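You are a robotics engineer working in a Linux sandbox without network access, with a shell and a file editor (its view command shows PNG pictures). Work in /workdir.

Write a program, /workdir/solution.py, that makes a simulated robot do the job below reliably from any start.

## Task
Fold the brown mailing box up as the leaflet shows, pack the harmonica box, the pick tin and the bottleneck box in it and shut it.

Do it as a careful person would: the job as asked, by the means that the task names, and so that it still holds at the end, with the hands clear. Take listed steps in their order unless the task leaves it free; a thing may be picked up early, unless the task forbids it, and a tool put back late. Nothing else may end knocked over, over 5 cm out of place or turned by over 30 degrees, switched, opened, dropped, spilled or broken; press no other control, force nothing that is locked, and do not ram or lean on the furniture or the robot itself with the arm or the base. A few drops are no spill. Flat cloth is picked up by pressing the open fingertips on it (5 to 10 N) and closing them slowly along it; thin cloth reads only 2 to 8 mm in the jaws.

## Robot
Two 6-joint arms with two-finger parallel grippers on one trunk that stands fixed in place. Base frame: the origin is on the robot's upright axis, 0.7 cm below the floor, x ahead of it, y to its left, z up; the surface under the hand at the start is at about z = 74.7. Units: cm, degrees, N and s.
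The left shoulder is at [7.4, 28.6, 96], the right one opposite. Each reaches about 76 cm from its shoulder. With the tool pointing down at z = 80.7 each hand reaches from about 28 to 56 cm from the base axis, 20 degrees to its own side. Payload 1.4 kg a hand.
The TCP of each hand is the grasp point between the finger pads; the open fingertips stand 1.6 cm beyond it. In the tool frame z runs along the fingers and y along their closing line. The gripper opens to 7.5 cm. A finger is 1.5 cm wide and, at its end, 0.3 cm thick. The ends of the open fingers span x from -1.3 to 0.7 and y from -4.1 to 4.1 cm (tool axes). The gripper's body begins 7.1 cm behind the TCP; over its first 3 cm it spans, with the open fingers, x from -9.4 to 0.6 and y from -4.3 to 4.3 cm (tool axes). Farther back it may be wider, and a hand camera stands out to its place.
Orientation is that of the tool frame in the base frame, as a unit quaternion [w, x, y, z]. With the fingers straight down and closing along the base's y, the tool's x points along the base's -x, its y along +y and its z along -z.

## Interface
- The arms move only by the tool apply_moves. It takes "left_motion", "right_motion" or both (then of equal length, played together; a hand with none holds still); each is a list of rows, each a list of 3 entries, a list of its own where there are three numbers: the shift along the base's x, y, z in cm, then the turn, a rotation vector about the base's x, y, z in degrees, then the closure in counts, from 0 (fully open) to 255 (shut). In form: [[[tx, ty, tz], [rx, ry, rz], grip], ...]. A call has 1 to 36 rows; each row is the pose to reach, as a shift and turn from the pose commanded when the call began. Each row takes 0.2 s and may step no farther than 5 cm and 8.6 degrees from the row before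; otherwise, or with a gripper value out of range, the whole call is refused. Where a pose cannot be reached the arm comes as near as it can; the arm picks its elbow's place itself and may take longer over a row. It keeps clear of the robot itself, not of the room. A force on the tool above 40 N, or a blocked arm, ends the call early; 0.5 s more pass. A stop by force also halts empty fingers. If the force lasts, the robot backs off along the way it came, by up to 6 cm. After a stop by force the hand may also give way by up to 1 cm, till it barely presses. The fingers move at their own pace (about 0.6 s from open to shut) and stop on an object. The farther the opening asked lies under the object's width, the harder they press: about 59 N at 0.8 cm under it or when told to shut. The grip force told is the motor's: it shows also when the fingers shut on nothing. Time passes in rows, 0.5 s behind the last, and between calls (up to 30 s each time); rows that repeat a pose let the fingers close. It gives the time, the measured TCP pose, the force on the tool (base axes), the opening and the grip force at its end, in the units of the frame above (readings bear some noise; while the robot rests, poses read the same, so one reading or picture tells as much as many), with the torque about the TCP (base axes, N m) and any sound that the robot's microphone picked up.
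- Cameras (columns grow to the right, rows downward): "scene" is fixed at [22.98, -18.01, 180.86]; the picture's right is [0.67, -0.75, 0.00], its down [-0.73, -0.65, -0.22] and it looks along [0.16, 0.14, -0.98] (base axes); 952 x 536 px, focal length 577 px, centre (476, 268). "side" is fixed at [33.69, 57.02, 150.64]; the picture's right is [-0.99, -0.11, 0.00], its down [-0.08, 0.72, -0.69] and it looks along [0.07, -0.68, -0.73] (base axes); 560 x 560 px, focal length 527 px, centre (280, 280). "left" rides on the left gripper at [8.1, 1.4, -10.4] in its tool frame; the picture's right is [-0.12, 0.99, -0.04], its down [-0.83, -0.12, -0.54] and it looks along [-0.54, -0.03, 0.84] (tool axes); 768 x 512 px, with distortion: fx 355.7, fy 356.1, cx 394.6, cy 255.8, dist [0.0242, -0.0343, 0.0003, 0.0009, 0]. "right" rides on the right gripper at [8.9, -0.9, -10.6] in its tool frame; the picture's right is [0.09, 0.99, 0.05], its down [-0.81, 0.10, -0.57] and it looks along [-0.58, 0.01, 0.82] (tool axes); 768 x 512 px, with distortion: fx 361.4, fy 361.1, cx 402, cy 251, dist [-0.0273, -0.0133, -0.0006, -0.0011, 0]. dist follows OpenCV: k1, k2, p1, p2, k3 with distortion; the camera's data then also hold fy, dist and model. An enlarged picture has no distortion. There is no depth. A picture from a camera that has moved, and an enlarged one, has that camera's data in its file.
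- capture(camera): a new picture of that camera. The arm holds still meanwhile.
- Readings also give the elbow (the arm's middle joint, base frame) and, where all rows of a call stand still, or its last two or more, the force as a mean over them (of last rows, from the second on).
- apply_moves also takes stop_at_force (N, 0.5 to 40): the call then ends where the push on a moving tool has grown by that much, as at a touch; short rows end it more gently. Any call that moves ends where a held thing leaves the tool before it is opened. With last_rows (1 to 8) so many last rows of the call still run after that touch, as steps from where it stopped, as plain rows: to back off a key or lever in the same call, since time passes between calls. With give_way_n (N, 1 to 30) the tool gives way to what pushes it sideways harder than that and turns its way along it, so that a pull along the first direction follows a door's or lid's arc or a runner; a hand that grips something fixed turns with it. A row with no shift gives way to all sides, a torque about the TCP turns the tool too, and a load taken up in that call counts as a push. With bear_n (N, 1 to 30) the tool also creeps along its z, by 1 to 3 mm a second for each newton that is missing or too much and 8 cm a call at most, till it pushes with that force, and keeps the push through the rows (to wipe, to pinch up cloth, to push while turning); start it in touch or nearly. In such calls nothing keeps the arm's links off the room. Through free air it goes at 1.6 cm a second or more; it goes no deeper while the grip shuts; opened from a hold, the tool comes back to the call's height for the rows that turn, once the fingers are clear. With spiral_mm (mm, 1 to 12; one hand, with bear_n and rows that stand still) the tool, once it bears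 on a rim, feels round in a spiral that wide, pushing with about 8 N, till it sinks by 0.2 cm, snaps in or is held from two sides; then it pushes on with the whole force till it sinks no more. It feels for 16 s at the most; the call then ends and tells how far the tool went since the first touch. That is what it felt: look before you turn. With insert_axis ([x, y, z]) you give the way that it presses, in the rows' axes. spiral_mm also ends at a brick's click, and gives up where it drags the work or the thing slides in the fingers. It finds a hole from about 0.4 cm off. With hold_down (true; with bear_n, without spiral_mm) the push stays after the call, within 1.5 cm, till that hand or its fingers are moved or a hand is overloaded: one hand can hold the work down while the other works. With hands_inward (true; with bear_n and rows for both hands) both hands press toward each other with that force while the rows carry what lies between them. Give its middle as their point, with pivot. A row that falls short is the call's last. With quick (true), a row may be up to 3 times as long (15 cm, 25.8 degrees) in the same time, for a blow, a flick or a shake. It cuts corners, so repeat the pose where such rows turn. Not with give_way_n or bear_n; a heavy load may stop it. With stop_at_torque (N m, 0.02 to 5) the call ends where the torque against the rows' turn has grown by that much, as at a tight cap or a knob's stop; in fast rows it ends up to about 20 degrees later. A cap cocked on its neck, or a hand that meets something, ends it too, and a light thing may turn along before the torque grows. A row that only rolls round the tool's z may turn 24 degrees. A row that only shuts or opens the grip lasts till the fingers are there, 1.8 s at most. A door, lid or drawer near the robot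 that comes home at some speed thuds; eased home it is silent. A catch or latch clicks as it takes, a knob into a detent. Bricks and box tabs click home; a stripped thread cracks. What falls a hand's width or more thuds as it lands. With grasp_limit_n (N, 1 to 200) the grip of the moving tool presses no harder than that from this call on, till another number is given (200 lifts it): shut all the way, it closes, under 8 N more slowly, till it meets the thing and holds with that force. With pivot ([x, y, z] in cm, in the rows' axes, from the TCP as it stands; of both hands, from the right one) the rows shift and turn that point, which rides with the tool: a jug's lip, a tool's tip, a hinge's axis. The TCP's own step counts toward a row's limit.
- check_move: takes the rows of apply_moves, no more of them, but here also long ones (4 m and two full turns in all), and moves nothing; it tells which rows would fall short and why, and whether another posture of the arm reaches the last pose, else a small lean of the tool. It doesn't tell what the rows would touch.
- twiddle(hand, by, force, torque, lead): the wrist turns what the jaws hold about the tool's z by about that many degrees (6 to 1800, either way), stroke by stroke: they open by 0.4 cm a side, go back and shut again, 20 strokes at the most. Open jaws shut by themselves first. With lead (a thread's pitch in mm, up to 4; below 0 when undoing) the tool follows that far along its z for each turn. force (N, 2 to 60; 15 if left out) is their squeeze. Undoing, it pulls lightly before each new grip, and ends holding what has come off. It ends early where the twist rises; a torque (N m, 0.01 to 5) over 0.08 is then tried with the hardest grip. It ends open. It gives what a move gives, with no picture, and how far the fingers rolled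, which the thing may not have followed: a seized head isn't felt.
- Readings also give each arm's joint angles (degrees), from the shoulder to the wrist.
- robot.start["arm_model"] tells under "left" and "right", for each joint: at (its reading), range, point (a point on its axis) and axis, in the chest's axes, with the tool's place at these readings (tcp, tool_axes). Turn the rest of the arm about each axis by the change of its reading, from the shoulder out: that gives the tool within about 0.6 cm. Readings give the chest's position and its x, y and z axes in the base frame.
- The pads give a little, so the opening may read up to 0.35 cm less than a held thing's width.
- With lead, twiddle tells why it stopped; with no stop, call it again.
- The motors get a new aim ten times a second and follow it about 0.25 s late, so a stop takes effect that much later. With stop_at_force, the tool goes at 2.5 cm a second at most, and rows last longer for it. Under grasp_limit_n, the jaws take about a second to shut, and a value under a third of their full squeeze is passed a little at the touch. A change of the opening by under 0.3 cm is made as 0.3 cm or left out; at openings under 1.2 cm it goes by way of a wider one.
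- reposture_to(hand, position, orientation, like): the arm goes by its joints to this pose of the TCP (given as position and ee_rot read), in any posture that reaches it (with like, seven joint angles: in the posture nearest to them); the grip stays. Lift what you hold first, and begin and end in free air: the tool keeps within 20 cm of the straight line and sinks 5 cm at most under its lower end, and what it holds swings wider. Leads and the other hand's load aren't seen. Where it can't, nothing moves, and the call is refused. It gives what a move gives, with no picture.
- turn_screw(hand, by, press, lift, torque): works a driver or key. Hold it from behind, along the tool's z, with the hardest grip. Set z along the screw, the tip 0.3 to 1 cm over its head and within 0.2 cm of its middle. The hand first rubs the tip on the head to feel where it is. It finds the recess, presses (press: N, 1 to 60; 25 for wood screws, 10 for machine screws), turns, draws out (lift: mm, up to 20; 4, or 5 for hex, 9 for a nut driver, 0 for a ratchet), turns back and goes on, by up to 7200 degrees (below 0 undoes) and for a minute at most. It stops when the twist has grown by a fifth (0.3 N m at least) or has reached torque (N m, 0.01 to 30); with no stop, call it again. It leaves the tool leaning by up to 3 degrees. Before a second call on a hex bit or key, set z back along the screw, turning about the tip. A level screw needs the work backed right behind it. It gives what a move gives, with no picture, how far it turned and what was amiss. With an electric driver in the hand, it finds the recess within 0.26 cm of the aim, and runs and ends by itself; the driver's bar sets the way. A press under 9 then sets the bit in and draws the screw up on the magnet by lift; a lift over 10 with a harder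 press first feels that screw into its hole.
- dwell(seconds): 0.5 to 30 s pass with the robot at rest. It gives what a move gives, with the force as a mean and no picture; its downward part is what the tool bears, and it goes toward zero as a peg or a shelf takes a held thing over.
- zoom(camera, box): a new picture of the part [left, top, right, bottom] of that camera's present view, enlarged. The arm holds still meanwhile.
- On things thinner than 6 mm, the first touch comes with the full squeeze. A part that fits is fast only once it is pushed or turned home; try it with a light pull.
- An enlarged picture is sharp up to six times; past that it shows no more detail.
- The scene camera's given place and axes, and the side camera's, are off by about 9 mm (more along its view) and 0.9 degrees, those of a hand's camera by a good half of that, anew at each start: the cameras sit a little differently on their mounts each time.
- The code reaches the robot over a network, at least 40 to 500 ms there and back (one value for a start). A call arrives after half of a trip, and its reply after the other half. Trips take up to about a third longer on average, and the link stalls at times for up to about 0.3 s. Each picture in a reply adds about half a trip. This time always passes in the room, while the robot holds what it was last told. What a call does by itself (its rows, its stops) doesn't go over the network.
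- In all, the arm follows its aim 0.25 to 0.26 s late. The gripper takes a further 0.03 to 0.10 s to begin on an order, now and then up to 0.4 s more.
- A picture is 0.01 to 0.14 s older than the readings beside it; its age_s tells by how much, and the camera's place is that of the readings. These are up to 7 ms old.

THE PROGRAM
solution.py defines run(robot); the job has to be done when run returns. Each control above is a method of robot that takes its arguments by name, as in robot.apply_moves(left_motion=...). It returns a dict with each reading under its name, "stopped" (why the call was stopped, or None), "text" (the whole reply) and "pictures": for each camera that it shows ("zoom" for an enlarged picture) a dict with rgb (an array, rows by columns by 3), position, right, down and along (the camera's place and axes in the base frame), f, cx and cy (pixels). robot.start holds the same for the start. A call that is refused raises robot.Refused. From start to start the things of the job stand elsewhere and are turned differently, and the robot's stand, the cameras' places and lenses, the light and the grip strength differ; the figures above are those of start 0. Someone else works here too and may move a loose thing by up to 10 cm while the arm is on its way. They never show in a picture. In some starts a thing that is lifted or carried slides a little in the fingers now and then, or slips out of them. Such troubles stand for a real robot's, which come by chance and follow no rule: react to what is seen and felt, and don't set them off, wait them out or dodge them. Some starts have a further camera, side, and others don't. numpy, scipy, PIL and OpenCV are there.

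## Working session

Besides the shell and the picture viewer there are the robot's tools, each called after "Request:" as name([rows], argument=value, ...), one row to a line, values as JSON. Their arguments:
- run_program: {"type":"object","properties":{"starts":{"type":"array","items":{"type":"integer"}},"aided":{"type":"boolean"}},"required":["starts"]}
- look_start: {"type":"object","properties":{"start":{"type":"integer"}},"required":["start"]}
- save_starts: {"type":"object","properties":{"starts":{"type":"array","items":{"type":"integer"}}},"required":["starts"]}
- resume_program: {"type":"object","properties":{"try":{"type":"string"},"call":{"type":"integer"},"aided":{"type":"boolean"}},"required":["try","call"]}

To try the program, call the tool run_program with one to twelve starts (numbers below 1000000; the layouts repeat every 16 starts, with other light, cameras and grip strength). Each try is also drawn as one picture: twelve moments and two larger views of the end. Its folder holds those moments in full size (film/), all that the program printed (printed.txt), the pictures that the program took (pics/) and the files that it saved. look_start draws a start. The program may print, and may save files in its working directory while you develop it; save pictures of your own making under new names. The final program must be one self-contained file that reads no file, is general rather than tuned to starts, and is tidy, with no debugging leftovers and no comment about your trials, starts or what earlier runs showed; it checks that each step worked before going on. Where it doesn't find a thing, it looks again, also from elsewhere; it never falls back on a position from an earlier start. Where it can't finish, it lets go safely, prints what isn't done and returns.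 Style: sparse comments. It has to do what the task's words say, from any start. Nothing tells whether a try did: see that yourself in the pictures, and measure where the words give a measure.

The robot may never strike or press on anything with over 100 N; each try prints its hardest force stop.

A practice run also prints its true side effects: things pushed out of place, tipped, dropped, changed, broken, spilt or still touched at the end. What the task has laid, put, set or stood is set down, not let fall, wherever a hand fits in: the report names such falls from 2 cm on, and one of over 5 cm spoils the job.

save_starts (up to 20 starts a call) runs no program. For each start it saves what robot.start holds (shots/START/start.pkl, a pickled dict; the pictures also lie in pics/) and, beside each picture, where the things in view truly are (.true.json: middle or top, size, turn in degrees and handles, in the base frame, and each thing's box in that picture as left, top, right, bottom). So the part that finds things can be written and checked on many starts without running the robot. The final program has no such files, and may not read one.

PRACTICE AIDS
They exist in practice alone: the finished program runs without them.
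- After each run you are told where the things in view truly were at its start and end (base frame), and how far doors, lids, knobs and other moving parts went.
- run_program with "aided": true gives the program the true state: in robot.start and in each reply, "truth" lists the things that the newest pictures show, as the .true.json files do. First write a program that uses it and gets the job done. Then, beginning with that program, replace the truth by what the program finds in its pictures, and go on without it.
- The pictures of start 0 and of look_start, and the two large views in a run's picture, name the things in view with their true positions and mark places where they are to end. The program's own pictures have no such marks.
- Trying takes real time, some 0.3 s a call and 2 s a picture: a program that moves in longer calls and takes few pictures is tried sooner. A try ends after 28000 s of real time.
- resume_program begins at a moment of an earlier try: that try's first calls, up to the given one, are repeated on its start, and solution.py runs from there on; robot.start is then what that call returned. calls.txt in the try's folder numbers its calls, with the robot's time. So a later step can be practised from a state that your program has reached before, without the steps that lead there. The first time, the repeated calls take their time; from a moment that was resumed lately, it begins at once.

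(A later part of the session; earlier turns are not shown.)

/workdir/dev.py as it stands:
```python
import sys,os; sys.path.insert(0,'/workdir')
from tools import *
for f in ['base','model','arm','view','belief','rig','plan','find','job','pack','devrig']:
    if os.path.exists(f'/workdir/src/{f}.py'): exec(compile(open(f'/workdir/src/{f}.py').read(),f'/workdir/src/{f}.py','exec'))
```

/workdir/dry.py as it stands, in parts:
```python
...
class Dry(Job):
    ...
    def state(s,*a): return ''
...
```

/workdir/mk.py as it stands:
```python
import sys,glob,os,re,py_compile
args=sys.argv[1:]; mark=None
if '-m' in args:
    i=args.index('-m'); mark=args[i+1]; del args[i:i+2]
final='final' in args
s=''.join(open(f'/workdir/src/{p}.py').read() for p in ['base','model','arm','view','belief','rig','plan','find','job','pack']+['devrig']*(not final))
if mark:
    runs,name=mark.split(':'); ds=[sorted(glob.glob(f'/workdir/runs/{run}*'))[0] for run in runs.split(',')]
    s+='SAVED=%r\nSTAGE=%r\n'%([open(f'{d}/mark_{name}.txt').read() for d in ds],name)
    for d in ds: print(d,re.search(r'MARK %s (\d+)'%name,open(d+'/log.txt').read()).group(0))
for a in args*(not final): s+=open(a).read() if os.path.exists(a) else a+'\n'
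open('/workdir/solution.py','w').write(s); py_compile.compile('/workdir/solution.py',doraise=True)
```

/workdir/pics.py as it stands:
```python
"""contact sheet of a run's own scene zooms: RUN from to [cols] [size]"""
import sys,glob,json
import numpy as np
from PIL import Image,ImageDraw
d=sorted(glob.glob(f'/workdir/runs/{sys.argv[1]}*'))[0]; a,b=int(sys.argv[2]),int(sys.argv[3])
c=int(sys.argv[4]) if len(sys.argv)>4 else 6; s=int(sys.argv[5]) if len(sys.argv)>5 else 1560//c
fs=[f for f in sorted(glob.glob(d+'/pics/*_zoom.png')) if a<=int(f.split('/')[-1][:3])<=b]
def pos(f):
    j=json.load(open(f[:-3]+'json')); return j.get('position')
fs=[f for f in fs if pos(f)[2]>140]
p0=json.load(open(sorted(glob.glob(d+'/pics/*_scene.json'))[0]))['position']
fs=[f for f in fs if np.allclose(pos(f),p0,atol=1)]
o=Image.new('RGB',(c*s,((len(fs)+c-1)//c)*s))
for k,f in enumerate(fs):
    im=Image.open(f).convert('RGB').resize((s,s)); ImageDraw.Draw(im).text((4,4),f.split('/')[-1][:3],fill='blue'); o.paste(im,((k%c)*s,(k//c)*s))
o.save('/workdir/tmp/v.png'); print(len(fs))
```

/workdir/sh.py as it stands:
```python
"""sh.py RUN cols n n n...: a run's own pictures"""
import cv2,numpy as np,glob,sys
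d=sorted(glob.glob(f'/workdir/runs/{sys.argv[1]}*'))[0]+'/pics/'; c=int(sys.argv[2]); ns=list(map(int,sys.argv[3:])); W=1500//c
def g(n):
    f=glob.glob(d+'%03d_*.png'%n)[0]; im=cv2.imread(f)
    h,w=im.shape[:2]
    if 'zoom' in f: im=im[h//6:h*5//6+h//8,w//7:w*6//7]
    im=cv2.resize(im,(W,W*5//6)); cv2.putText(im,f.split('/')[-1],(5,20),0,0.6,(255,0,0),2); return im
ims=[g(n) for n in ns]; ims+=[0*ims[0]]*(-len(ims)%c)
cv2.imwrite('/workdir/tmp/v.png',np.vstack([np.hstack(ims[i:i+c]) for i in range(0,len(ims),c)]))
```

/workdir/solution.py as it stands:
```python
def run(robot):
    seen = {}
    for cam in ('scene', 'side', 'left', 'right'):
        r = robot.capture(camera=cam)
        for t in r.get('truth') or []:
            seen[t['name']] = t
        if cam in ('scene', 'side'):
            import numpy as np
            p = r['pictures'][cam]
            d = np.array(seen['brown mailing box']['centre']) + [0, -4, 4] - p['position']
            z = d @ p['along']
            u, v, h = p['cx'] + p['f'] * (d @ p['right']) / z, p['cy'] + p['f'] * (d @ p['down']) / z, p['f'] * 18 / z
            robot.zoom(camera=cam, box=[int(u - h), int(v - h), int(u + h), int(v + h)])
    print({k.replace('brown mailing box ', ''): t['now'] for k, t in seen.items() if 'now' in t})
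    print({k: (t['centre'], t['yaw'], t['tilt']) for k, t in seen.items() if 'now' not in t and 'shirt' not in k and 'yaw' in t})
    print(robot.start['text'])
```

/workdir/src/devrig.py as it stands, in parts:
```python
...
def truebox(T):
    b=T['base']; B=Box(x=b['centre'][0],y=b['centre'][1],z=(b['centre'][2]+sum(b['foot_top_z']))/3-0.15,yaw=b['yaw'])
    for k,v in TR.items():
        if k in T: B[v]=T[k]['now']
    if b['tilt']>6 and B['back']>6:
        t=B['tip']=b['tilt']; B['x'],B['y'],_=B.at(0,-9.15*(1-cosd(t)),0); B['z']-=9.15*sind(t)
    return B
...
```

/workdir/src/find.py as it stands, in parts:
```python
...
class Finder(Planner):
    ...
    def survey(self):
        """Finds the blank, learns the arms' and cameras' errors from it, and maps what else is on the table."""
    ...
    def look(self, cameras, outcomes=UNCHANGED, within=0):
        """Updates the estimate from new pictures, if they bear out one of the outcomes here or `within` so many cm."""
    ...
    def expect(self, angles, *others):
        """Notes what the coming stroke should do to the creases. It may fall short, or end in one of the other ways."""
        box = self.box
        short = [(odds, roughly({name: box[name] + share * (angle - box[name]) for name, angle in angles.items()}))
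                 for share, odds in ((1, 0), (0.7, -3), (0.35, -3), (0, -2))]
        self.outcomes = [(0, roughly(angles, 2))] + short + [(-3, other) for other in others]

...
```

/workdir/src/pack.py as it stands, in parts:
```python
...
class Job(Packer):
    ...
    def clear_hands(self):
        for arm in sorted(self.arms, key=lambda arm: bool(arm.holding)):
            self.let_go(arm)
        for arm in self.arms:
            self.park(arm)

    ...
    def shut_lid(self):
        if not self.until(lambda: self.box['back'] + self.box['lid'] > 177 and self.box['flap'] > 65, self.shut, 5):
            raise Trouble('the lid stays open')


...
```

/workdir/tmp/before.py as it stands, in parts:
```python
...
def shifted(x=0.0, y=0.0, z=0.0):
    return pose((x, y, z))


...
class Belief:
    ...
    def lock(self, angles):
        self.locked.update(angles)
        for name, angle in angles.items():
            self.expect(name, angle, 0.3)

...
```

Request:
resume_program(try="101_start3259", call=656, aided=true)

```text
start 3259: the program crashed; ended at 1234 s after 6 calls; force stops 0; side effects: none; picture: runs/103_start3259/film.png
truly, at the start (base frame, cm): brown mailing box middle [25.0, 19.3, 74.4], turned -179.0 degrees; harmonica box middle [56.7, 9.6, 76.5], turned 158.0 degrees; brown mailing box inside top [25.0, 19.1, 74.5], turned -179.0 degrees; pick tin middle [55.8, 4.0, 76.3], turned -140.0 degrees; bottleneck box middle [52.3, -3.9, 76.8], turned 149.0 degrees; teal band t-shirt middle [31.3, -43.9, 77.4], its own corners (two of the hem, then the upper outer ends) [[23.5, -45.3, 74.4], [30.6, -43.6, 74.4], [37.4, -53.1, 74.4], [25.0, -36.9, 74.4]], the middle of its top edge [39.9, -45.1, 74.7], 20% lying open;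 brown mailing box front wall middle [24.7, 31.0, 74.4], turned to -0.0 degrees (shut 90.0, open 0.0); brown mailing box left front ear middle [35.9, 31.3, 74.4], turned to -0.0 degrees (shut 90.0, open 0.0); brown mailing box wall top middle [24.6, 33.9, 74.4], turned to -0.0 degrees (shut 90.0, open 0.0); brown mailing box left side middle [36.2, 19.6, 74.4], turned to 0.0 degrees (shut 90.0, open 0.0); brown mailing box inner wall middle [24.6, 36.7, 74.4], turned to 0.0 degrees (shut 90.0, open 0.0); brown mailing box right side middle [13.8, 19.0, 74.4], turned to 0.0 degrees (shut 90.0, open 0.0); brown mailing box back wall middle [25.3, 7.6, 74.4], turned to -0.0 degrees (shut 90.0, open 0.0); brown mailing box left back ear middle [36.5, 7.9, 74.4], turned to 0.0 degrees (shut 90.0, open 0.0); brown mailing box right back ear middle [14.1, 7.3, 74.4], turned to 0.0 degrees (shut 90.0, open 0.0); folded teal t-shirt middle [56.8, -41.1, 77.2]
truly, at the end (base frame, cm): brown mailing box middle [39.3, 4.6, 74.4], turned 172.0 degrees; harmonica box middle [38.2, 1.0, 75.9], turned 173.0 degrees; brown mailing box inside top [39.3, 4.5, 74.5], turned 172.0 degrees; pick tin middle [43.1, 6.6, 75.7], turned -150.0 degrees; bottleneck box middle [36.1, 8.1, 76.1], turned 172.0 degrees; brown mailing box lid flap middle [35.4, -23.8, 88.7], turned to 30.4 degrees (shut 90.0, open 0.0); brown mailing box wall top middle [40.5, 13.4, 79.6], turned to 80.0 degrees (shut 90.0, open 0.0); brown mailing box inner wall middle [40.4, 13.0, 77.1], turned to 99.1 degrees (shut 90.0, open 0.0); brown mailing box front wall middle [40.5, 13.7, 77.0], turned to 89.5 degrees (shut 90.0, open 0.0); brown mailing box right front ear middle [34.9, 14.2, 76.9], turned to 89.6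 degrees (shut 90.0, open 0.0); brown mailing box left front ear middle [46.2, 12.6, 77.0], turned to 89.6 degrees (shut 90.0, open 0.0); brown mailing box lid middle [36.5, -15.7, 82.1], turned to -1.3 degrees (shut 90.0, open 0.0); brown mailing box right side middle [30.8, 5.8, 77.0], turned to 91.5 degrees (shut 90.0, open 0.0); brown mailing box left side middle [47.9, 3.5, 77.0], turned to 88.7 degrees (shut 90.0, open 0.0); brown mailing box right lid wing middle [28.2, -13.8, 83.9], turned to 82.7 degrees (shut 90.0, open 0.0); brown mailing box left lid wing middle [44.6, -16.0, 83.9], turned to 92.6 degrees (shut 90.0, open 0.0)
truly, parts that move: brown mailing box front wall turns from 90 (shut) to 0 (open) degrees: -0 at the start, -0 to 93.2 on the way, 89.5 at the end; brown mailing box left front ear turns from 90 (shut) to 0 (open) degrees: -0 at the start, -18.7 to 131.9 on the way, 89.6 at the end; brown mailing box wall top turns from 90 (shut) to 0 (open) degrees: -0 at the start, -0 to 97.6 on the way, 80 at the end; brown mailing box left side turns from 90 (shut) to 0 (open) degrees: 0 at the start, 0 to 142.9 on the way, 88.7 at the end; brown mailing box inner wall turns from 90 (shut) to 0 (open) degrees: 0 at the start, 0 to 107 on the way, 99.1 at the end; brown mailing box right side turns from 90 (shut) to 0 (open) degrees: 0 at the start, 0 to 140.9 on the way, 91.5 at the end; brown mailing box back wall turns from 90 (shut) to 0 (open) degrees: -0 at the start, -2.4 to 89.7 on the way, 34.7 at the end; brown mailing box left back ear turns from 90 (shut) to 0 (open) degrees: 0 at the start, -18.7 to 152.5 on the way, 89.4 at the end
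{'lid flap': 30.4, 'wall top': 80.0, 'inner wall': 99.1, 'front wall': 89.5, 'left front ear': 89.6, 'lid': -1.3, 'right side': 91.5, 'left side': 88.7, 'right lid wing': 82.7, 'left lid wing': 92.6, 'right back ear': 89.0, 'right front ear': 89.6}
Traceback (most recent call last):
  File "solution.py", line 15, in run
    print({k: (t['centre'], t['yaw'], t['tilt']) for k, t in seen.items() if 'now' not in t and 'shirt' not in k and 'yaw' in t})
               ~^^^^^^^^^^
KeyError: 'centre'
```

```bash
cd /workdir && python3 pics.py 101_start3259 300 562 7 222
```

```text
28
```

View /workdir/tmp/v.png

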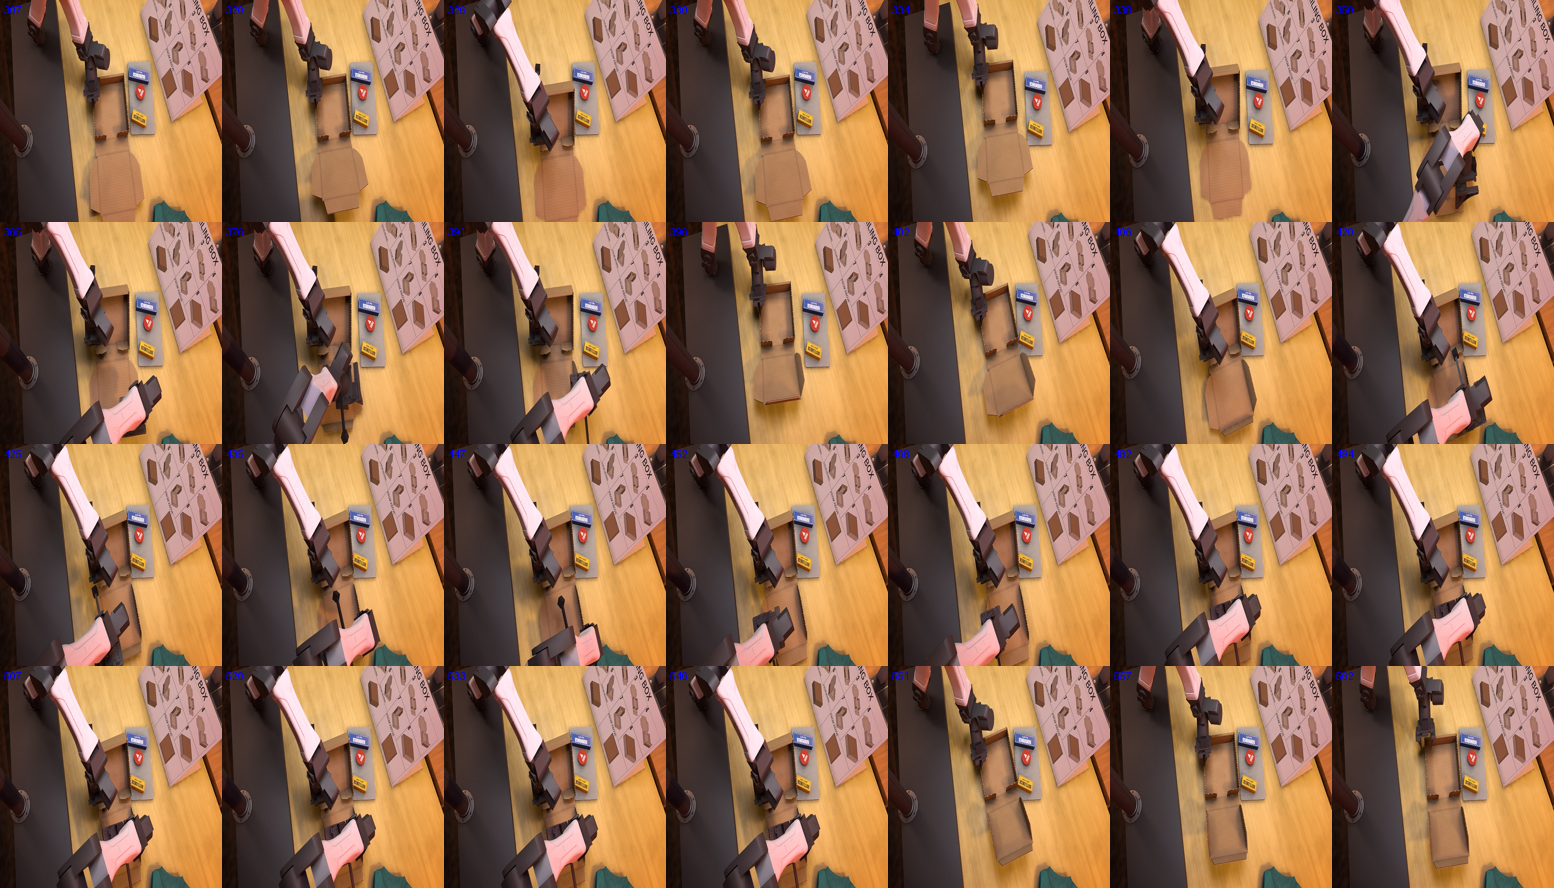

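```bash
cd /workdir && cat > cold.py <<'E'

def run(robot):
    class R:
        Refused=robot.Refused
        def __getattr__(s,k): return getattr(robot,k)
    r=R(); start=dict(robot.dwell(seconds=0.5)); caps={c:robot.capture(camera=c) for c in ('scene','side','left','right')}
    start['pictures']={c:v['pictures'][c] for c,v in caps.items()}; start['truth']=[t for v in caps.values() for t in v['truth']]
    r.start=start; g=Job(r); T=truebox(g.truth); T.update({k:v for k,v in COLD.items()})
    for k in KEYS: g.belief.expect(k,T[k],0.01 if k=='tip' else 0.3 if k in 'xyz' else 1.5)
    g.belief.lock(ROLLED); g.clicks=1
    for a in g.arms: g.go(a,a.aim@shifted(z=-3))
    g.find_blank=lambda: g.look(g.fixed)
    g.items=[]; g.find_board=lambda v: None
    Plain.survey(g); del g.find_blank, g.find_board
    g.log(g.state(True))
    for k,v in BELIEVE.items(): g.belief.expect(k,v,0.5)
    try: g.shut_lid()
    except Trouble as e: print(e)
    g.clear_hands()
E
python3 mk.py cold.py "COLD={'back':34.7,'back ear-':89.4}; BELIEVE={}" "VERBOSE=('shut','tuck')"
```

```text
(no output)
```

Request:
resume_program(try="101_start3259", call=656, aided=true)

```text
start 3259: the program ran to its end; ended at 1643 s after 286 calls; force stops 0; side effects: none; picture: runs/104_start3259/film.png
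truly, at the start (base frame, cm): brown mailing box middle [25.0, 19.3, 74.4], turned -179.0 degrees; harmonica box middle [56.7, 9.6, 76.5], turned 158.0 degrees; brown mailing box inside top [25.0, 19.1, 74.5], turned -179.0 degrees; pick tin middle [55.8, 4.0, 76.3], turned -140.0 degrees; bottleneck box middle [52.3, -3.9, 76.8], turned 149.0 degrees; teal band t-shirt middle [31.3, -43.9, 77.4], its own corners (two of the hem, then the upper outer ends) [[23.5, -45.3, 74.4], [30.6, -43.6, 74.4], [37.4, -53.1, 74.4], [25.0, -36.9, 74.4]], the middle of its top edge [39.9, -45.1, 74.7], 20% lying open; brown mailing box front wall middle [24.7, 31.0, 74.4], turned to -0.0 degrees (shut 90.0, open 0.0); brown mailing box left front ear middle [35.9, 31.3, 74.4], turned to -0.0 degrees (shut 90.0, open 0.0); brown mailing box wall top middle [24.6, 33.9, 74.4], turned to -0.0 degrees (shut 90.0, open 0.0); brown mailing box left side middle [36.2, 19.6, 74.4], turned to 0.0 degrees (shut 90.0, open 0.0); brown mailing box inner wall middle [24.6, 36.7, 74.4], turned to 0.0 degrees (shut 90.0, open 0.0); brown mailing box right side middle [13.8, 19.0, 74.4], turned to 0.0 degrees (shut 90.0, open 0.0); brown mailing box back wall middle [25.3, 7.6, 74.4], turned to -0.0 degrees (shut 90.0, open 0.0); brown mailing box left back ear middle [36.5, 7.9, 74.4], turned to 0.0 degrees (shut 90.0, open 0.0); brown mailing box right back ear middle [14.1, 7.3, 74.4], turned to 0.0 degrees (shut 90.0, open 0.0); folded teal t-shirt middle [56.8, -41.1, 77.2]
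truly, at the end (base frame, cm): brown mailing box middle [44.4, 14.7, 74.4], turned 161.0 degrees; harmonica box middle [42.5, 10.9, 75.9], turned 162.0 degrees; brown mailing box inside top [44.4, 14.6, 74.5], turned 161.0 degrees; pick tin middle [48.4, 15.6, 75.7], turned -161.0 degrees; bottleneck box middle [41.8, 18.4, 76.1], turned 161.0 degrees; teal band t-shirt middle [31.3, -43.9, 77.4], its own corners (two of the hem, then the upper outer ends) [[23.5, -45.3, 74.4], [30.6, -43.6, 74.4], [37.4, -53.1, 74.4], [25.0, -36.9, 74.4]], the middle of its top edge [39.9, -45.1, 74.7], 21% lying open
truly, parts that move: brown mailing box front wall turns from 90 (shut) to 0 (open) degrees: -0 at the start, -0 to 89.7 on the way, 89.5 at the end; brown mailing box left front ear turns from 90 (shut) to 0 (open) degrees: -0 at the start, -0 to 89.7 on the way, 89.6 at the end; brown mailing box wall top turns from 90 (shut) to 0 (open) degrees: -0 at the start, -0 to 80.4 on the way, 79.8 at the end; brown mailing box left side turns from 90 (shut) to 0 (open) degrees: 0 at the start, 0 to 88.7 on the way, 88.7 at the end; brown mailing box inner wall turns from 90 (shut) to 0 (open) degrees: 0 at the start, 0 to 100.2 on the way, 99.3 at the end; brown mailing box right side turns from 90 (shut) to 0 (open) degrees: 0 at the start, 0 to 91.5 on the way, 88.9 at the end; brown mailing box back wall turns from 90 (shut) to 0 (open) degrees: -0 at the start, -0 to 90.6 on the way, 20.8 at the end; brown mailing box left back ear turns from 90 (shut) to 0 (open) degrees: 0 at the start, 0 to 90.7 on the way, 90.3 at the end
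the lid stays open
```

```bash
cd /workdir; ./lg 104 | head -30; ./ll 104 35 120 | head -70
```

```text
runs/104_start3259
cameras scene side
[31] : box 39.3 4.6 172 S-=89 S+=92 FE-=90 FE+=90 BE-=89 BE+=89 F=90 T=80 I=99 B=35 W-=93 W+=83 FL=30
   !! [72] tuck the left forearm leant on something, up to 5 N
[88] shut: box 40.4 6.6 169 BE+=90(-1) B=43 L=20(13) W-=75(90) W+=80 FL=-6
   !! [121] tuck the left wrist leant on something, up to 5 N
   !! [124] tuck the left wrist leant on something, up to 4 N
[137] shut: box 41.6 8.7 167 BE+=90(-1) B=41 W-=75(88)
   set shut 0.45 right
   !! [178] tuck the left wrist leant on something, up to 5 N
[194] shut: box 43.2 10.9 163 S+=89 BE+=90(-1) W-=75(85) W+=78
   set shut 0.27 right
[201] shut: B=34 L=18 W-=75(85) FL=-3
[252] shut: BE+=90(-1) B=32
[259] shut: box 44.4 14.7 161 BE+=90(-1)
   MISHAP shut the box has moved
[275] shut: BE+=90(-1) B=21
TROUBLE shut Trouble('the lid stays open')
[36]  | L[-0.1 -8.8 7.5] F[3 -1 -0] w2.6 | R[0.1 30.3 11.7] F[-3 1 0] w0.0
[38]  | L[-0.1 -8.8 7.5] F[1 -0 0] w2.6 | R[0.1 30.4 11.9] F[1 0 -1] w0.0
[40]  | L[0.1 -8.9 2.9] F[1 -0 2] w0.9 | R[0.1 30.4 11.9] F[0 0 -1] w0.0
[42] B=90 L=22 FL=32 | L[0.1 -8.9 2.9] F[1 -1 -0] w0.9 | R[0.0 7.6 13.0] F[-3 0 2] w5.5
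[44]  | L[-0.1 -8.6 4.7] F[0 1 1] w2.4 | R[0.0 7.6 13.0] F[1 1 1] w5.5
[46] L=40 | L[-0.1 -8.7 4.7] F[-0 -1 1] w2.4 | R[-0.5 6.6 8.6] F[0 5 9] w7.5
[48]  | L[0.2 -15.0 6.2] F[-1 -1 -0] w0.0 | R[-0.5 6.6 8.6] F[1 4 6] w7.5
[50] box 39.8 6.3 173  | L[0.3 -15.0 6.2] F[-0 0 -0] w0.0 | R[-0.7 5.2 8.5] F[1 4 7] w7.5
[52]  | L[0.3 -15.1 6.2] F[0 -1 -0] w0.0 | R[-0.8 5.2 8.3] F[-1 3 9] w7.5
[54]  | L[0.3 -15.0 6.2] F[0 -0 -1] w0.0 | R[-0.8 5.0 8.1] F[0 5 13] w7.5
[56] FL=28 | L[0.0 -8.9 14.9] F[1 -4 0] w4.3 | R[-0.8 5.0 8.1] F[1 4 13] w7.5
[58] FL=19 | L[0.0 -8.6 15.5] F[2 -9 2] w4.3 | R[-0.8 5.0 8.1] F[0 4 13] w7.5
[60] FL=-24 | L[-0.1 -6.1 15.8] F[-0 -2 2] w4.4 | R[-0.9 5.1 8.1] F[1 3 11] w7.5
[62] FL=-4 | L[0.1 -8.2 11.5] F[0 -0 1] w4.4 | R[-0.9 5.1 8.1] F[-0 3 11] w7.5
[64] FL=-6 | L[0.2 -4.4 10.4] F[6 -1 0] w4.4 | R[-0.9 5.1 8.1] F[0 3 11] w7.5
[66] box 40.5 6.3 168 W-=78 FL=-4 | L[-1.5 -5.0 7.7] F[5 -7 6] w4.3 | R[-1.2 5.1 8.0] F[0 4 11] w7.5
[68]  | L[0.5 -3.7 8.8] F[1 1 -0] w4.4 | R[-1.2 5.1 8.0] F[0 3 11] w7.5
[70]  | L[0.2 -3.4 6.1] F[1 -1 -0] w4.4 | R[-1.2 5.1 8.0] F[-0 3 11] w7.5
[72] W-=74 | L[-0.6 -8.6 5.5] F[2 -7 4] w4.4 | R[-1.2 5.1 8.0] F[1 5 12] w7.5
[75] FL=-7 | L[0.1 -13.2 11.9] F[7 2 -0] w4.4 | R[-1.1 5.2 7.8] F[1 3 11] w7.5
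[77] B=80 L=29 | L[0.0 -13.2 12.1] F[2 0 -1] w4.4 | R[0.1 7.5 15.0] F[1 1 -2] w7.5
[79]  | L[0.0 -13.2 12.1] F[1 1 -0] w4.4 | R[0.1 7.4 15.0] F[-1 -1 0] w7.5
[81] B=74 | L[0.0 -13.2 12.1] F[1 0 -0] w4.4 | R[0.2 8.9 17.4] F[-1 -1 -0] w7.5
[83] B=43 | L[0.0 -13.2 12.1] F[0 1 -1] w4.4
[85] L=20 | L[0.1 -9.1 19.6] F[-3 1 0] w4.4
[89] FL=-4 | L[1.3 -6.9 19.6] F[-2 0 0] w4.4 | R[-0.1 24.3 17.6] F[5 -1 -1] w0.0
[90]  | L[0.3 -8.9 7.6] F[9 -0 0] w2.6 | R[-0.0 24.2 17.5] F[1 1 -0] w0.0
[93]  | L[0.1 -8.8 7.6] F[1 -1 1] w2.6 | R[-0.0 24.1 17.5] F[-5 2 1] w0.0
[95]  | L[0.1 -8.9 2.9] F[3 -1 2] w0.9 | R[-0.0 24.1 17.5] F[-1 0 -0] w0.0
[97] B=85 L=31 | L[0.1 -8.9 2.9] F[1 -1 2] w0.9 | R[-0.2 7.4 13.0] F[-0 -1 3] w5.5
[99]  | L[-0.1 -8.6 4.6] F[5 3 2] w2.4 | R[-0.1 7.3 13.0] F[-0 2 1] w5.5
[101] B=90 L=40 | L[-0.2 -8.7 4.6] F[1 0 0] w2.4 | R[-0.4 6.5 8.6] F[1 4 9] w7.4
[103]  | L[-0.1 -15.0 6.4] F[-6 -1 -1] w0.0 | R[-0.4 6.5 8.7] F[1 4 7] w7.4
[105] box 41.0 8.1 170  | L[-0.0 -15.0 6.4] F[-2 -1 -0] w0.0 | R[-0.7 5.2 8.5] F[3 6 9] w7.5
[107]  | L[-0.0 -15.0 6.4] F[-1 -0 -1] w0.0 | R[-0.8 5.1 8.3] F[0 4 10] w7.5
[109]  | L[-0.0 -15.0 6.4] F[-2 -1 -0] w0.0 | R[-0.9 5.0 8.1] F[-2 3 12] w7.5
[111]  | L[0.1 -7.5 15.6] F[-2 -1 -2] w4.4 | R[-0.9 5.0 8.1] F[-0 3 11] w7.5
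[113]  | L[-0.0 -7.4 16.2] F[5 -0 -2] w4.4 | R[-0.9 5.0 8.1] F[-0 4 12] w7.5
[115]  | L[-0.1 -8.0 12.4] F[-0 0 1] w4.4 | R[-0.9 5.0 8.1] F[0 3 10] w7.5
[117] FL=-8 | L[0.2 -4.3 10.2] F[-2 -1 0] w4.4 | R[-0.9 5.0 8.1] F[-0 3 11] w7.5
[119] box 41.4 8.5 168  | L[0.5 -3.9 5.9] F[3 -0 0] w4.4 | R[-1.0 5.1 7.8] F[0 3 10] w7.5
```

```bash
cd /workdir && python3 - <<'E'
import cv2,numpy as np,glob
d='/workdir/runs/104_start3259/'
def g(n):
    im=cv2.resize(cv2.imread(d+'v%04d.jpg'%n),(500,500)); cv2.putText(im,str(n),(5,20),0,0.6,(255,0,0),2); return im
cv2.imwrite('/workdir/tmp/v.png',np.hstack([g(n) for n in (43,47,55)]))
E
sed -n 1,92p src/model.py; grep -h "overbend W" runs/100_*/log.txt runs/09[5-8]*/log.txt | grep -v "set \|sc+" | sed -E 's/.*overbend (W.):/\1/; s/ERR\([^)]*\)//; s/box [^A-Z]*//; s/ [FB]E[+-]=[^ ]*//g' | sort | tr '\n' ';' | tr -s ' '
```

```text
# ---------------------------------------------------------------- the blank
# Blank frame: origin under the middle of the floor, x across, y toward the lid, z up.

HALF_CARD = 0.15
STATE, PLACE = ['x', 'y', 'z', 'yaw', 'tip'], ['x', 'y', 'yaw']


class Panel:
    def __init__(self, name, parent, hinge, outward, outline):
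        self.name, self.parent = name, parent
        self.hinge = V(*hinge, HALF_CARD)
        self.axis = np.cross(V(*outward, 0), EZ)
        poly = np.array(outline, float)
        self.outline = poly if cv2.contourArea(np.float32(poly), True) > 0 else poly[::-1]
        out, along = (poly - hinge) @ outward, (poly - hinge) @ self.axis[:2]
        self.reach = out.max()
        self.crease = pose(self.hinge + self.axis * along[out > self.reach - 0.01].mean(), frame(-EZ, -self.axis))
        self.beside = Prism(poly).beside

    def bent(self, angle):
        turn = rot(self.axis, angle)
        return pose(self.hinge - turn @ self.hinge, turn)


def mirrored(half):
    return half + [(-x, y) for x, y in half[::-1]]


def make_panels():
    panels = [
        Panel('floor', None, (0, 0), (1, 0), mirrored([(8.65, -9.15), (8.65, 9.15)])),
        Panel('front', 'floor', (0, -9.15), (0, -1), mirrored([(8.79, -9.15), (8.79, -14.27), (8.39, -14.27)])),
        Panel('top', 'front', (0, -14.27), (0, -1), mirrored([(8.39, -14.27), (8.39, -14.92)])),
        Panel('inner', 'top', (0, -14.92), (0, -1),
              mirrored([(8.39, -14.92), (8.1, -19.8), (6.52, -19.8), (6.32, -20.1), (3.2, -20.1), (3.0, -19.8)])),
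        Panel('back', 'floor', (0, 9.15), (0, 1), mirrored([(8.67, 9.15), (8.67, 14.27), (8.25, 14.27)])),
        Panel('lid', 'back', (0, 14.27), (0, 1), mirrored([(8.25, 14.27), (8.25, 31.56)])),
        Panel('flap', 'lid', (0, 31.56), (0, 1), mirrored([(7.72, 31.56), (6.5, 35.83)]))]
    for s, tag in ((1, '+'), (-1, '-')):
        def on_side(points):
            return [(s * x, y) for x, y in points]
        panels += [
            Panel('side' + tag, 'floor', (s * 8.65, 0), (s, 0),
                  on_side([(8.65, -8.85), (13.76, -8.85), (13.76, 8.85), (8.65, 8.85)])),
            Panel('front ear' + tag, 'side' + tag, (0, -8.85), (0, -1),
                  on_side([(8.98, -8.85), (13.6, -8.85), (13.6, -12.8), (12.6, -14.77), (8.98, -14.77)])),
            Panel('back ear' + tag, 'side' + tag, (0, 8.85), (0, 1),
                  on_side([(8.98, 8.85), (13.6, 8.85), (13.6, 12.65), (12.6, 14.65), (8.98, 14.65)])),
            Panel('wing' + tag, 'lid', (s * 8.25, 0), (s, 0),
                  on_side([(8.25, 14.89), (9.05, 15.05), (9.9, 15.63), (10.78, 16.62), (11.68, 17.95),
                           (12.5, 19.57), (12.5, 29.2), (8.25, 30.94)]))]
    return {p.name: p for p in panels}


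PANELS = make_panels()
NAMES = list(PANELS)
KEYS = STATE + NAMES[1:]


def lineage(name):
    return [] if name == 'floor' else [name] + lineage(PANELS[name].parent)


def make_edge_samples(spacing=0.6):
    """Points on the panels' borders: panel, place, outward direction, and the crease they lie on (0: a cut edge)."""
    rows = []
    slots = [np.array([(a, -8.71), (a, -8.22), (a + 3.66, -8.22), (a + 3.66, -8.71)]) for a in (-6.6, 2.94)]
    for i, panel in enumerate(PANELS.values()):
        joined = [p for p in PANELS.values() if p.parent and panel.name in (p.name, p.parent)]
        for poly in [panel.outline] + (slots if i == 0 else []):
            for a, b in zip(poly, np.roll(poly, -1, 0)):
                length = np.linalg.norm(b - a)
                if length < 0.6:
                    continue
                t = (b - a) / length
                crease = [NAMES.index(p.name) for p in joined
                          if max(abs(np.cross(p.axis, V(*e, 0) - p.hinge)[2]) for e in (a, b)) < 0.02]
                n = max(1, round(length / spacing))
                rows += [(i, *(a + (b - a) * (k + 0.5) / n), t[1], -t[0], max(crease + [0])) for k in range(n)]
    rows = np.array(rows)
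    flat = np.zeros((len(rows), 1))
    return (rows[:, 0].astype(int), np.hstack([rows[:, 1:3], flat + HALF_CARD]),
            np.hstack([rows[:, 3:5], flat]), rows[:, 5].astype(int))


EDGE_PANEL, EDGE_POINT, EDGE_OUT, EDGE_CREASE = make_edge_samples()
MOVED_BY = np.array([[h in lineage(n) for h in NAMES[1:]] for n in NAMES])


class Box(dict):
 !! [384] overbend W+ right hand row 3 (row 3: the arm would meet the other arm; short by 0.4 cm and 0.0 degrees);W+ W+=85;W+ W+=85;W+ W+=87;W+ W+=88;W+ W+=89;W+ W+=89;W+ W+=89;W+ W+=90;W+ W+=90;W+ W+=90;W+ W+=92;W+ W+=93;W+ W+=94;W+ W+=96;W+ W+=96;W+ W+=86;W+ W+=87;W+ W+=90;W+ W+=91;W+ W+=92;W+ W+=92;W+ W+=92;W+ W+=93;W+ W+=96;W- B=47(61) W-=91;W- W-=89;W- W-=92;W- W-=92;W- W-=94;W- W-=95;W- W-=95;W- W-=95;W- W-=95;W- W-=96;W- W-=96;W- W-=97;W- W-=97;W- L=-0 W-=91;W- W-=93;W- W-=94;W- W-=95;W- W-=95;W- W-=96;W- W-=96;W- W-=96;W- W-=96;W- W-=96;W- W-=97;
```

View /workdir/tmp/v.png

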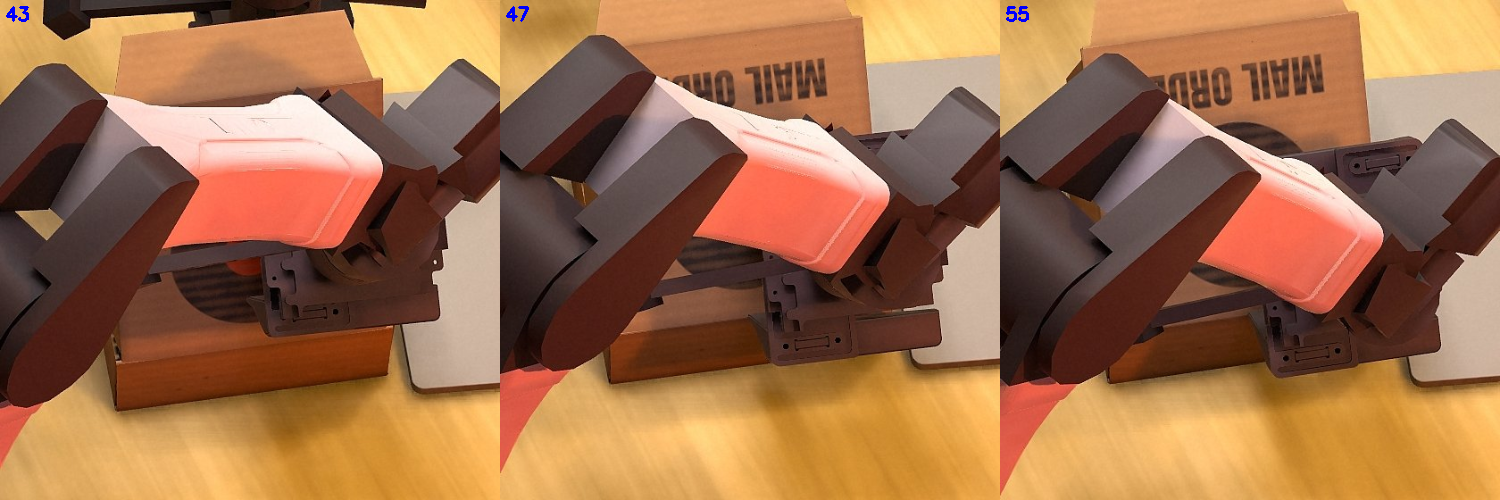

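```bash
cd /workdir && ls runs/101_start3259/pics | grep png | awk -F_ '$1>=445 && $1<=497' | tr '\n' ' '; python3 sh.py 101_start3259 3 448 454 469 483 495 547
```

```text
447_zoom.png 448_zoom.png 449_right.png 451_right.png 452_zoom.png 453_zoom.png 454_right.png 455_right.png 456_right.png 468_zoom.png 469_zoom.png 470_right.png 472_right.png 482_zoom.png 483_zoom.png 484_right.png 486_right.png 494_zoom.png 495_zoom.png 496_right.png 
```

View /workdir/tmp/v.png

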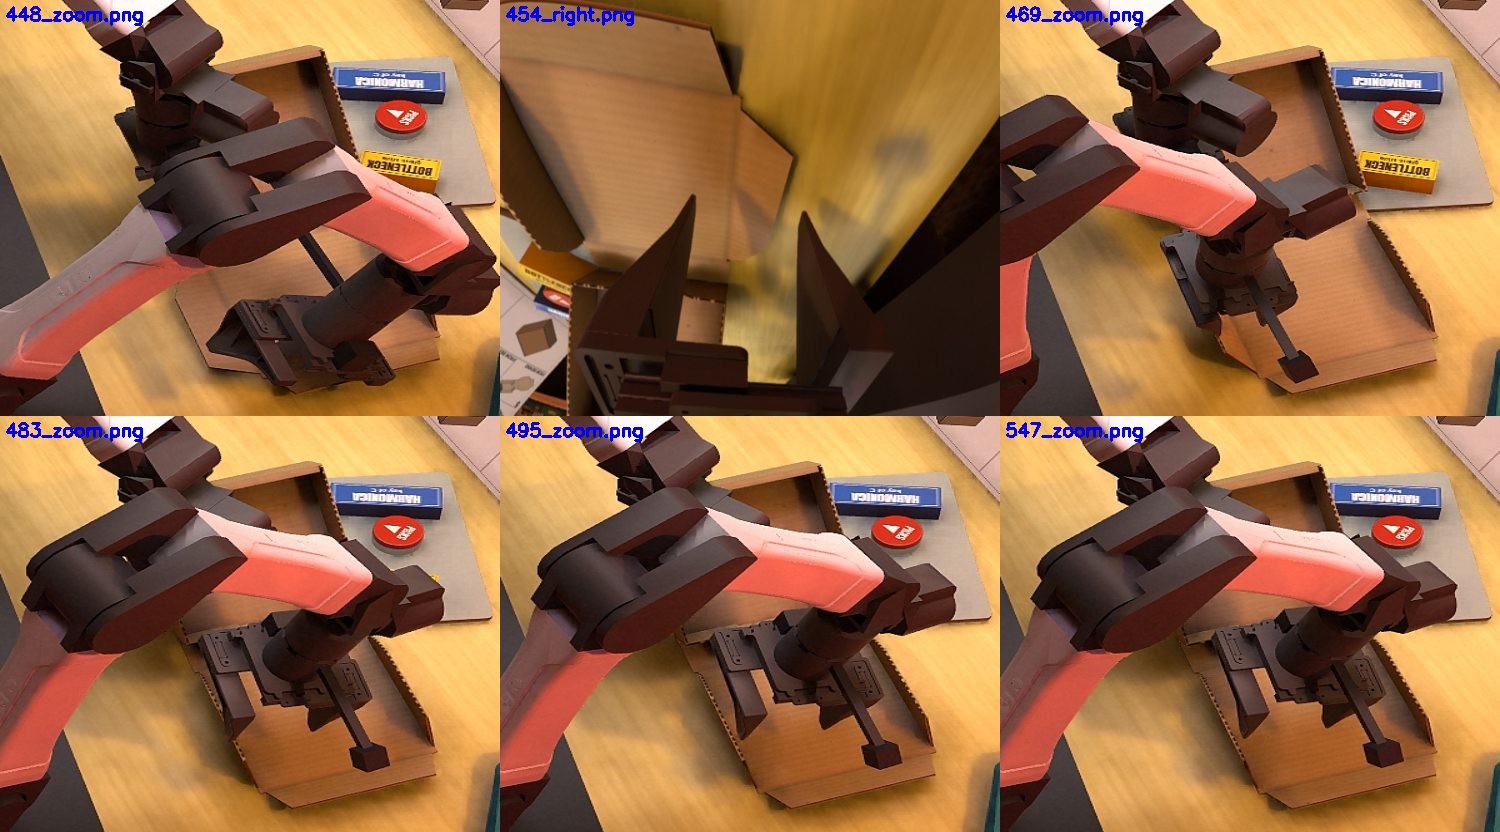

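```bash
cd /workdir && for d in runs/100_* runs/098_* runs/095_*; do [ -f $d/long.txt ] && grep -h "overbend W" $d/long.txt | grep -E "W.=1[3-6][0-9]" | sed -E 's/overbend W.: //; s/\| L[^|]*//; s/box [^A-Z]*//' | sed "s/^/${d##*/} /"; done | sort -t= -k2 | cut -c1-120; cat mv.py
```

```text
100_start1651 [529] ERR(-0.9 -0.4 +0.1 -1) W+=143 | R[5.3 24.8 0.8] F[1 -1 22] w2.7
100_start147 [404] ERR(-0.7 -0.3 +0.3 -1) W+=143 | R[5.3 24.8 0.9] F[-1 -0 22] w2.7
095_start91 [402] W+=146 | R[4.8 24.5 1.2] F[0 -1 25] w2.8
100_start105 [379] W+=146 | R[5.3 26.7 0.7] F[-0 0 23] w2.6
095_start83 [500] ERR(-0.7 -0.4 +0.2 -0) W+=147 | R[5.1 24.8 0.8] F[-0 -0 23] w2.7
100_start131 [472] ERR(-0.8 -0.3 +0.3 -1) W+=147 | R[5.2 24.8 0.7] F[2 -0 22] w2.7
100_start1790 [384] ERR(-0.7 -0.2 +0.2 -0) W+=149 | R[4.9 26.4 0.8] F[-1 -1 23] w2.6
095_start85 [432] ERR(-0.8 -0.8 -0.0 -2) W-=150 | R[-8.8 2.3 10.1] F[-1 -3 3] w0.2
100_start103 [422] ERR(-0.8 +0.0 +0.2 +0) W+=150 | R[4.8 28.7 0.8] F[-0 -1 23] w2.7
100_start163 [461] ERR(-0.8 -0.5 +0.1 -1) W+=150 | R[5.1 24.8 0.8] F[0 1 22] w2.6
095_start82 [420] ERR(-1.0 -0.3 +0.2 +0) W+=151 | R[4.8 24.8 0.8] F[-1 -2 24] w2.6
095_start94 [341] ERR(-0.7 -0.1 +0.1 -0) W+=151 | R[4.8 28.3 0.9] F[-0 -1 23] w2.6
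100_start111 [363] W+=151 | R[4.9 23.0 0.8] F[1 0 25] w2.6
095_start87 [427] ERR(-0.8 +0.1 +0.2 -0) W+=152 | R[4.8 24.7 1.0] F[0 -1 25] w2.6
095_start89 [387] W+=152 | R[4.8 28.5 0.8] F[-0 -0 24] w2.6
100_start99 [410] ERR(-0.6 -0.4 -0.1 -1) W-=153 | R[-4.4 28.7 0.6] F[-0 -0 23] w2.6
100_start115 [370] ERR(-0.2 -0.6 -0.1 -1) W-=154 | R[-4.2 26.8 0.5] F[-1 -1 22] w2.7
095_start80 [394] W+=154 | R[4.5 24.5 1.0] F[1 0 25] w2.6
095_start93 [388] W+=154 | R[4.5 24.6 1.2] F[1 0 26] w2.6
100_start107 [457] W+=154 | R[4.7 28.4 1.1] F[0 -2 25] w2.6
100_start147 [370] ERR(-0.8 -0.5 +0.3 -1) W-=155 | R[-4.4 22.7 0.6] F[-3 -3 20] w2.8
095_start92 [381] W-=155 | R[-8.7 4.0 8.1] F[-1 -2 1] w0.2
100_start1702 [415] ERR(+0.3 +0.6 -0.1 +1) W+=155 | R[4.6 28.4 1.1] F[1 -1 26] w2.6
100_start1651 [479] ERR(-0.5 -0.4 +0.0 -1) W-=156 | R[-4.1 28.7 0.7] F[-1 -2 23] w2.8
095_start86 [357] W+=156 | R[4.4 24.4 1.2] F[1 0 26] w2.5
095_start95 [397] W+=156 | R[4.5 26.6 1.2] F[-0 -0 26] w2.5
100_start115 [441] ERR(-1.1 -0.5 -0.0 -1) W+=157 | R[-8.6 2.5 9.8] F[-1 -1 1] w0.2
095_start91 [347] W-=158 | R[-4.2 28.6 0.8] F[-1 -0 21] w2.8
100_start163 [409] ERR(-0.6 -0.4 -0.0 -1) W-=159 | R[-4.0 26.8 0.6] F[-0 -1 21] w2.6
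095_start82 [367] ERR(-1.0 -0.2 +0.0 -0) W-=159 | R[-4.2 28.4 0.7] F[-1 -1 20] w2.6
100_start1702 [351] W-=159 | R[-4.3 24.8 0.7] F[1 1 24] w2.6
095_start87 [367] ERR(-0.7 -0.1 +0.3 -1) W-=160 | R[-3.9 28.5 0.5] F[-1 -1 22] w2.6
095_start94 [376] ERR(-0.7 -0.1 +0.1 -0) W-=160 | R[-4.0 24.6 0.3] F[-2 0 20] w2.6
095_start80 [350] W-=160 | R[-4.1 28.5 0.6] F[-1 1 23] w2.6
095_start86 [312] W-=160 | R[-4.3 24.8 0.6] F[1 2 25] w2.7
095_start93 [342] W-=161 | R[-3.8 24.8 0.4] F[1 2 26] w2.5
100_start103 [356] ERR(-0.8 -0.1 +0.2 +0) W-=161 | R[-4.0 24.9 0.3] F[-2 -0 21] w2.5
100_start107 [388] W-=161 | R[-4.1 25.1 0.7] F[2 1 26] w2.6
095_start92 [331] W+=161 | R[-8.6 4.2 8.2] F[-1 -2 4] w0.2
095_start85 [383] ERR(-0.7 -0.9 -0.1 -2) W+=161 | R[-8.8 2.4 10.2] F[-1 -3 5] w0.2
100_start99 [519] ERR(-0.9 -0.3 -0.1 -0) W+=161 | R[8.7 2.7 10.1] F[-2 -2 1] w0.2
095_start83 [462] ERR(-0.7 -0.4 +0.3 -0) W-=162 | R[-3.7 26.8 0.3] F[-2 -1 19] w2.6
100_start1790 [339] ERR(-0.7 -0.1 +0.1 -0) W-=162 | R[-3.8 24.7 0.3] F[-2 1 21] w2.6
100_start105 [419] W-=162 | R[-3.9 24.4 0.3] F[-2 0 21] w2.5
095_start89 [330] W-=162 | R[-3.9 24.4 0.3] F[-3 -0 20] w2.6
095_start95 [338] W-=162 | R[-3.9 24.7 0.5] F[0 1 23] w2.5
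100_start111 [317] W-=162 | R[-4.0 26.4 0.5] F[-1 1 21] w2.5
100_start131 [419] ERR(-0.9 -0.5 +0.3 -0) B=47 L=-0 W-=153 | R[-4.1 28.7 0.3] F[-4 0 18] w2.6
from dev import *
run=lastrun() if len(sys.argv)<4 else glob.glob('runs/'+sys.argv[3]+'*')[0]
f=open(run+'/moves.pkl','rb'); M=[]
while True:
    try: M.append(pickle.load(f))
    except EOFError: break
for m in M:
    if int(sys.argv[1])<=m['n']<=int(sys.argv[2]):
        W=m['rows'][-1][0]; q=Posture(m['side'],m['read']).q
        print(m['n'],m['tag'],len(m['rows']),'w%.2f/%.1f'%(m['w'],m['rows'][-1][1]),m['read'][:3,3],'miss',(m['read']-W)[:3,3],np.round(rotvec((m['read']@inv(W))[:3,:3]),1),'F',np.round(m['Fm']),'q',np.round(q))
```

```bash
cd /workdir && for a in 1651:529 147:404 105:379 131:472 163:461 111:363 1702:415 1790:339 105:419 131:419; do s=${a%:*}; n=${a#*:}; ./ll 100_start$s $((n-2)) $((n+1)) | sed -E 's/\| L[^|]*//' | tr '\n' ' '; echo; done; ./py mv.py 402 406 100_start147
```

```text
[528]  | R[6.9 24.3 0.9] F[2 -0 2] w7.5 [529] W+=143 | R[5.3 24.8 0.8] F[1 -1 22] w2.7 
[402]  | R[7.2 24.4 6.2] F[3 -0 1] w7.5 [403]  | R[7.0 24.5 0.8] F[2 -1 1] w7.5 [404] W+=143 | R[5.3 24.8 0.9] F[-1 -0 22] w2.7 
[378]  | R[7.0 26.4 0.7] F[1 0 1] w7.5 [379] W+=146 | R[5.3 26.7 0.7] F[-0 0 23] w2.6 
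[470]  | R[7.2 24.5 6.3] F[1 2 -1] w7.5 [471]  | R[7.0 24.5 0.8] F[3 -1 0] w7.5 [472] W+=147 | R[5.2 24.8 0.7] F[2 -0 22] w2.7 
[459]  | R[7.2 24.4 6.3] F[5 -0 -0] w7.5 [460]  | R[7.1 24.4 0.8] F[1 -0 1] w7.5 [461] W+=150 | R[5.1 24.8 0.8] F[0 1 22] w2.6 
[361]  | R[7.3 23.4 6.1] F[3 -1 1] w7.5 [362]  | R[7.1 22.4 0.8] F[1 0 1] w7.5 [363] W+=151 | R[4.9 23.0 0.8] F[1 0 25] w2.6 
[414]  | R[7.0 28.5 1.0] F[4 2 2] w7.5 [415] W+=155 | R[4.6 28.4 1.1] F[1 -1 26] w2.6 
[337]  | R[-7.3 24.3 6.3] F[-0 0 -1] w7.5 [338]  | R[-7.0 24.3 0.8] F[-1 -1 0] w7.5 [339] W-=162 | R[-3.8 24.7 0.3] F[-2 1 21] w2.6 
[417]  | R[-7.2 24.4 6.1] F[-1 -1 -1] w7.5 [418]  | R[-6.9 24.5 0.8] F[-2 0 0] w7.5 [419] W-=162 | R[-3.9 24.4 0.3] F[-2 0 21] w2.5 
[417]  | R[-7.2 29.4 6.2] F[1 1 2] w7.5 [418] B=50 L=-2 W-=70 | R[-7.2 28.7 1.1] F[-5 2 -2] w7.5 [419] B=47 L=-0 W-=153 | R[-4.1 28.7 0.3] F[-4 0 18] w2.6 
402 overbend W+ 1 w7.50/7.5 [ 31.04 -22.11  79.96] miss [1.1  0.52 0.14] [ 3.6 -1.  -2.7] F [-3. -0.  1.] q [  6.  10. 135.  34.  -4.  83.]
403 overbend W+ 5 w7.50/7.5 [ 31.15 -22.13  74.56] miss [1.03 0.53 0.27] [ 3.7 -0.9 -2.6] F [-2.  0.  1.] q [  6.  21. 138.  20.  -4.  82.]
404 overbend W+ 30 w2.66/2.7 [ 32.99 -22.    73.68] miss [ 0.44 -0.03 -0.65] [ 0.9  0.5 -3.5] F [ 1.  1. 22.] q [  8.  43. 106.  53.   0.  86.]
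406 overbend W+ 9 w6.05/6.2 [ 31.58 -22.47  74.46] miss [ 0.53 -0.07 -0.7 ] [ 0.6  0.  -3.3] F [ 1.  2. 25.] q [  8.  42. 106.  56.   1.  86.]
```

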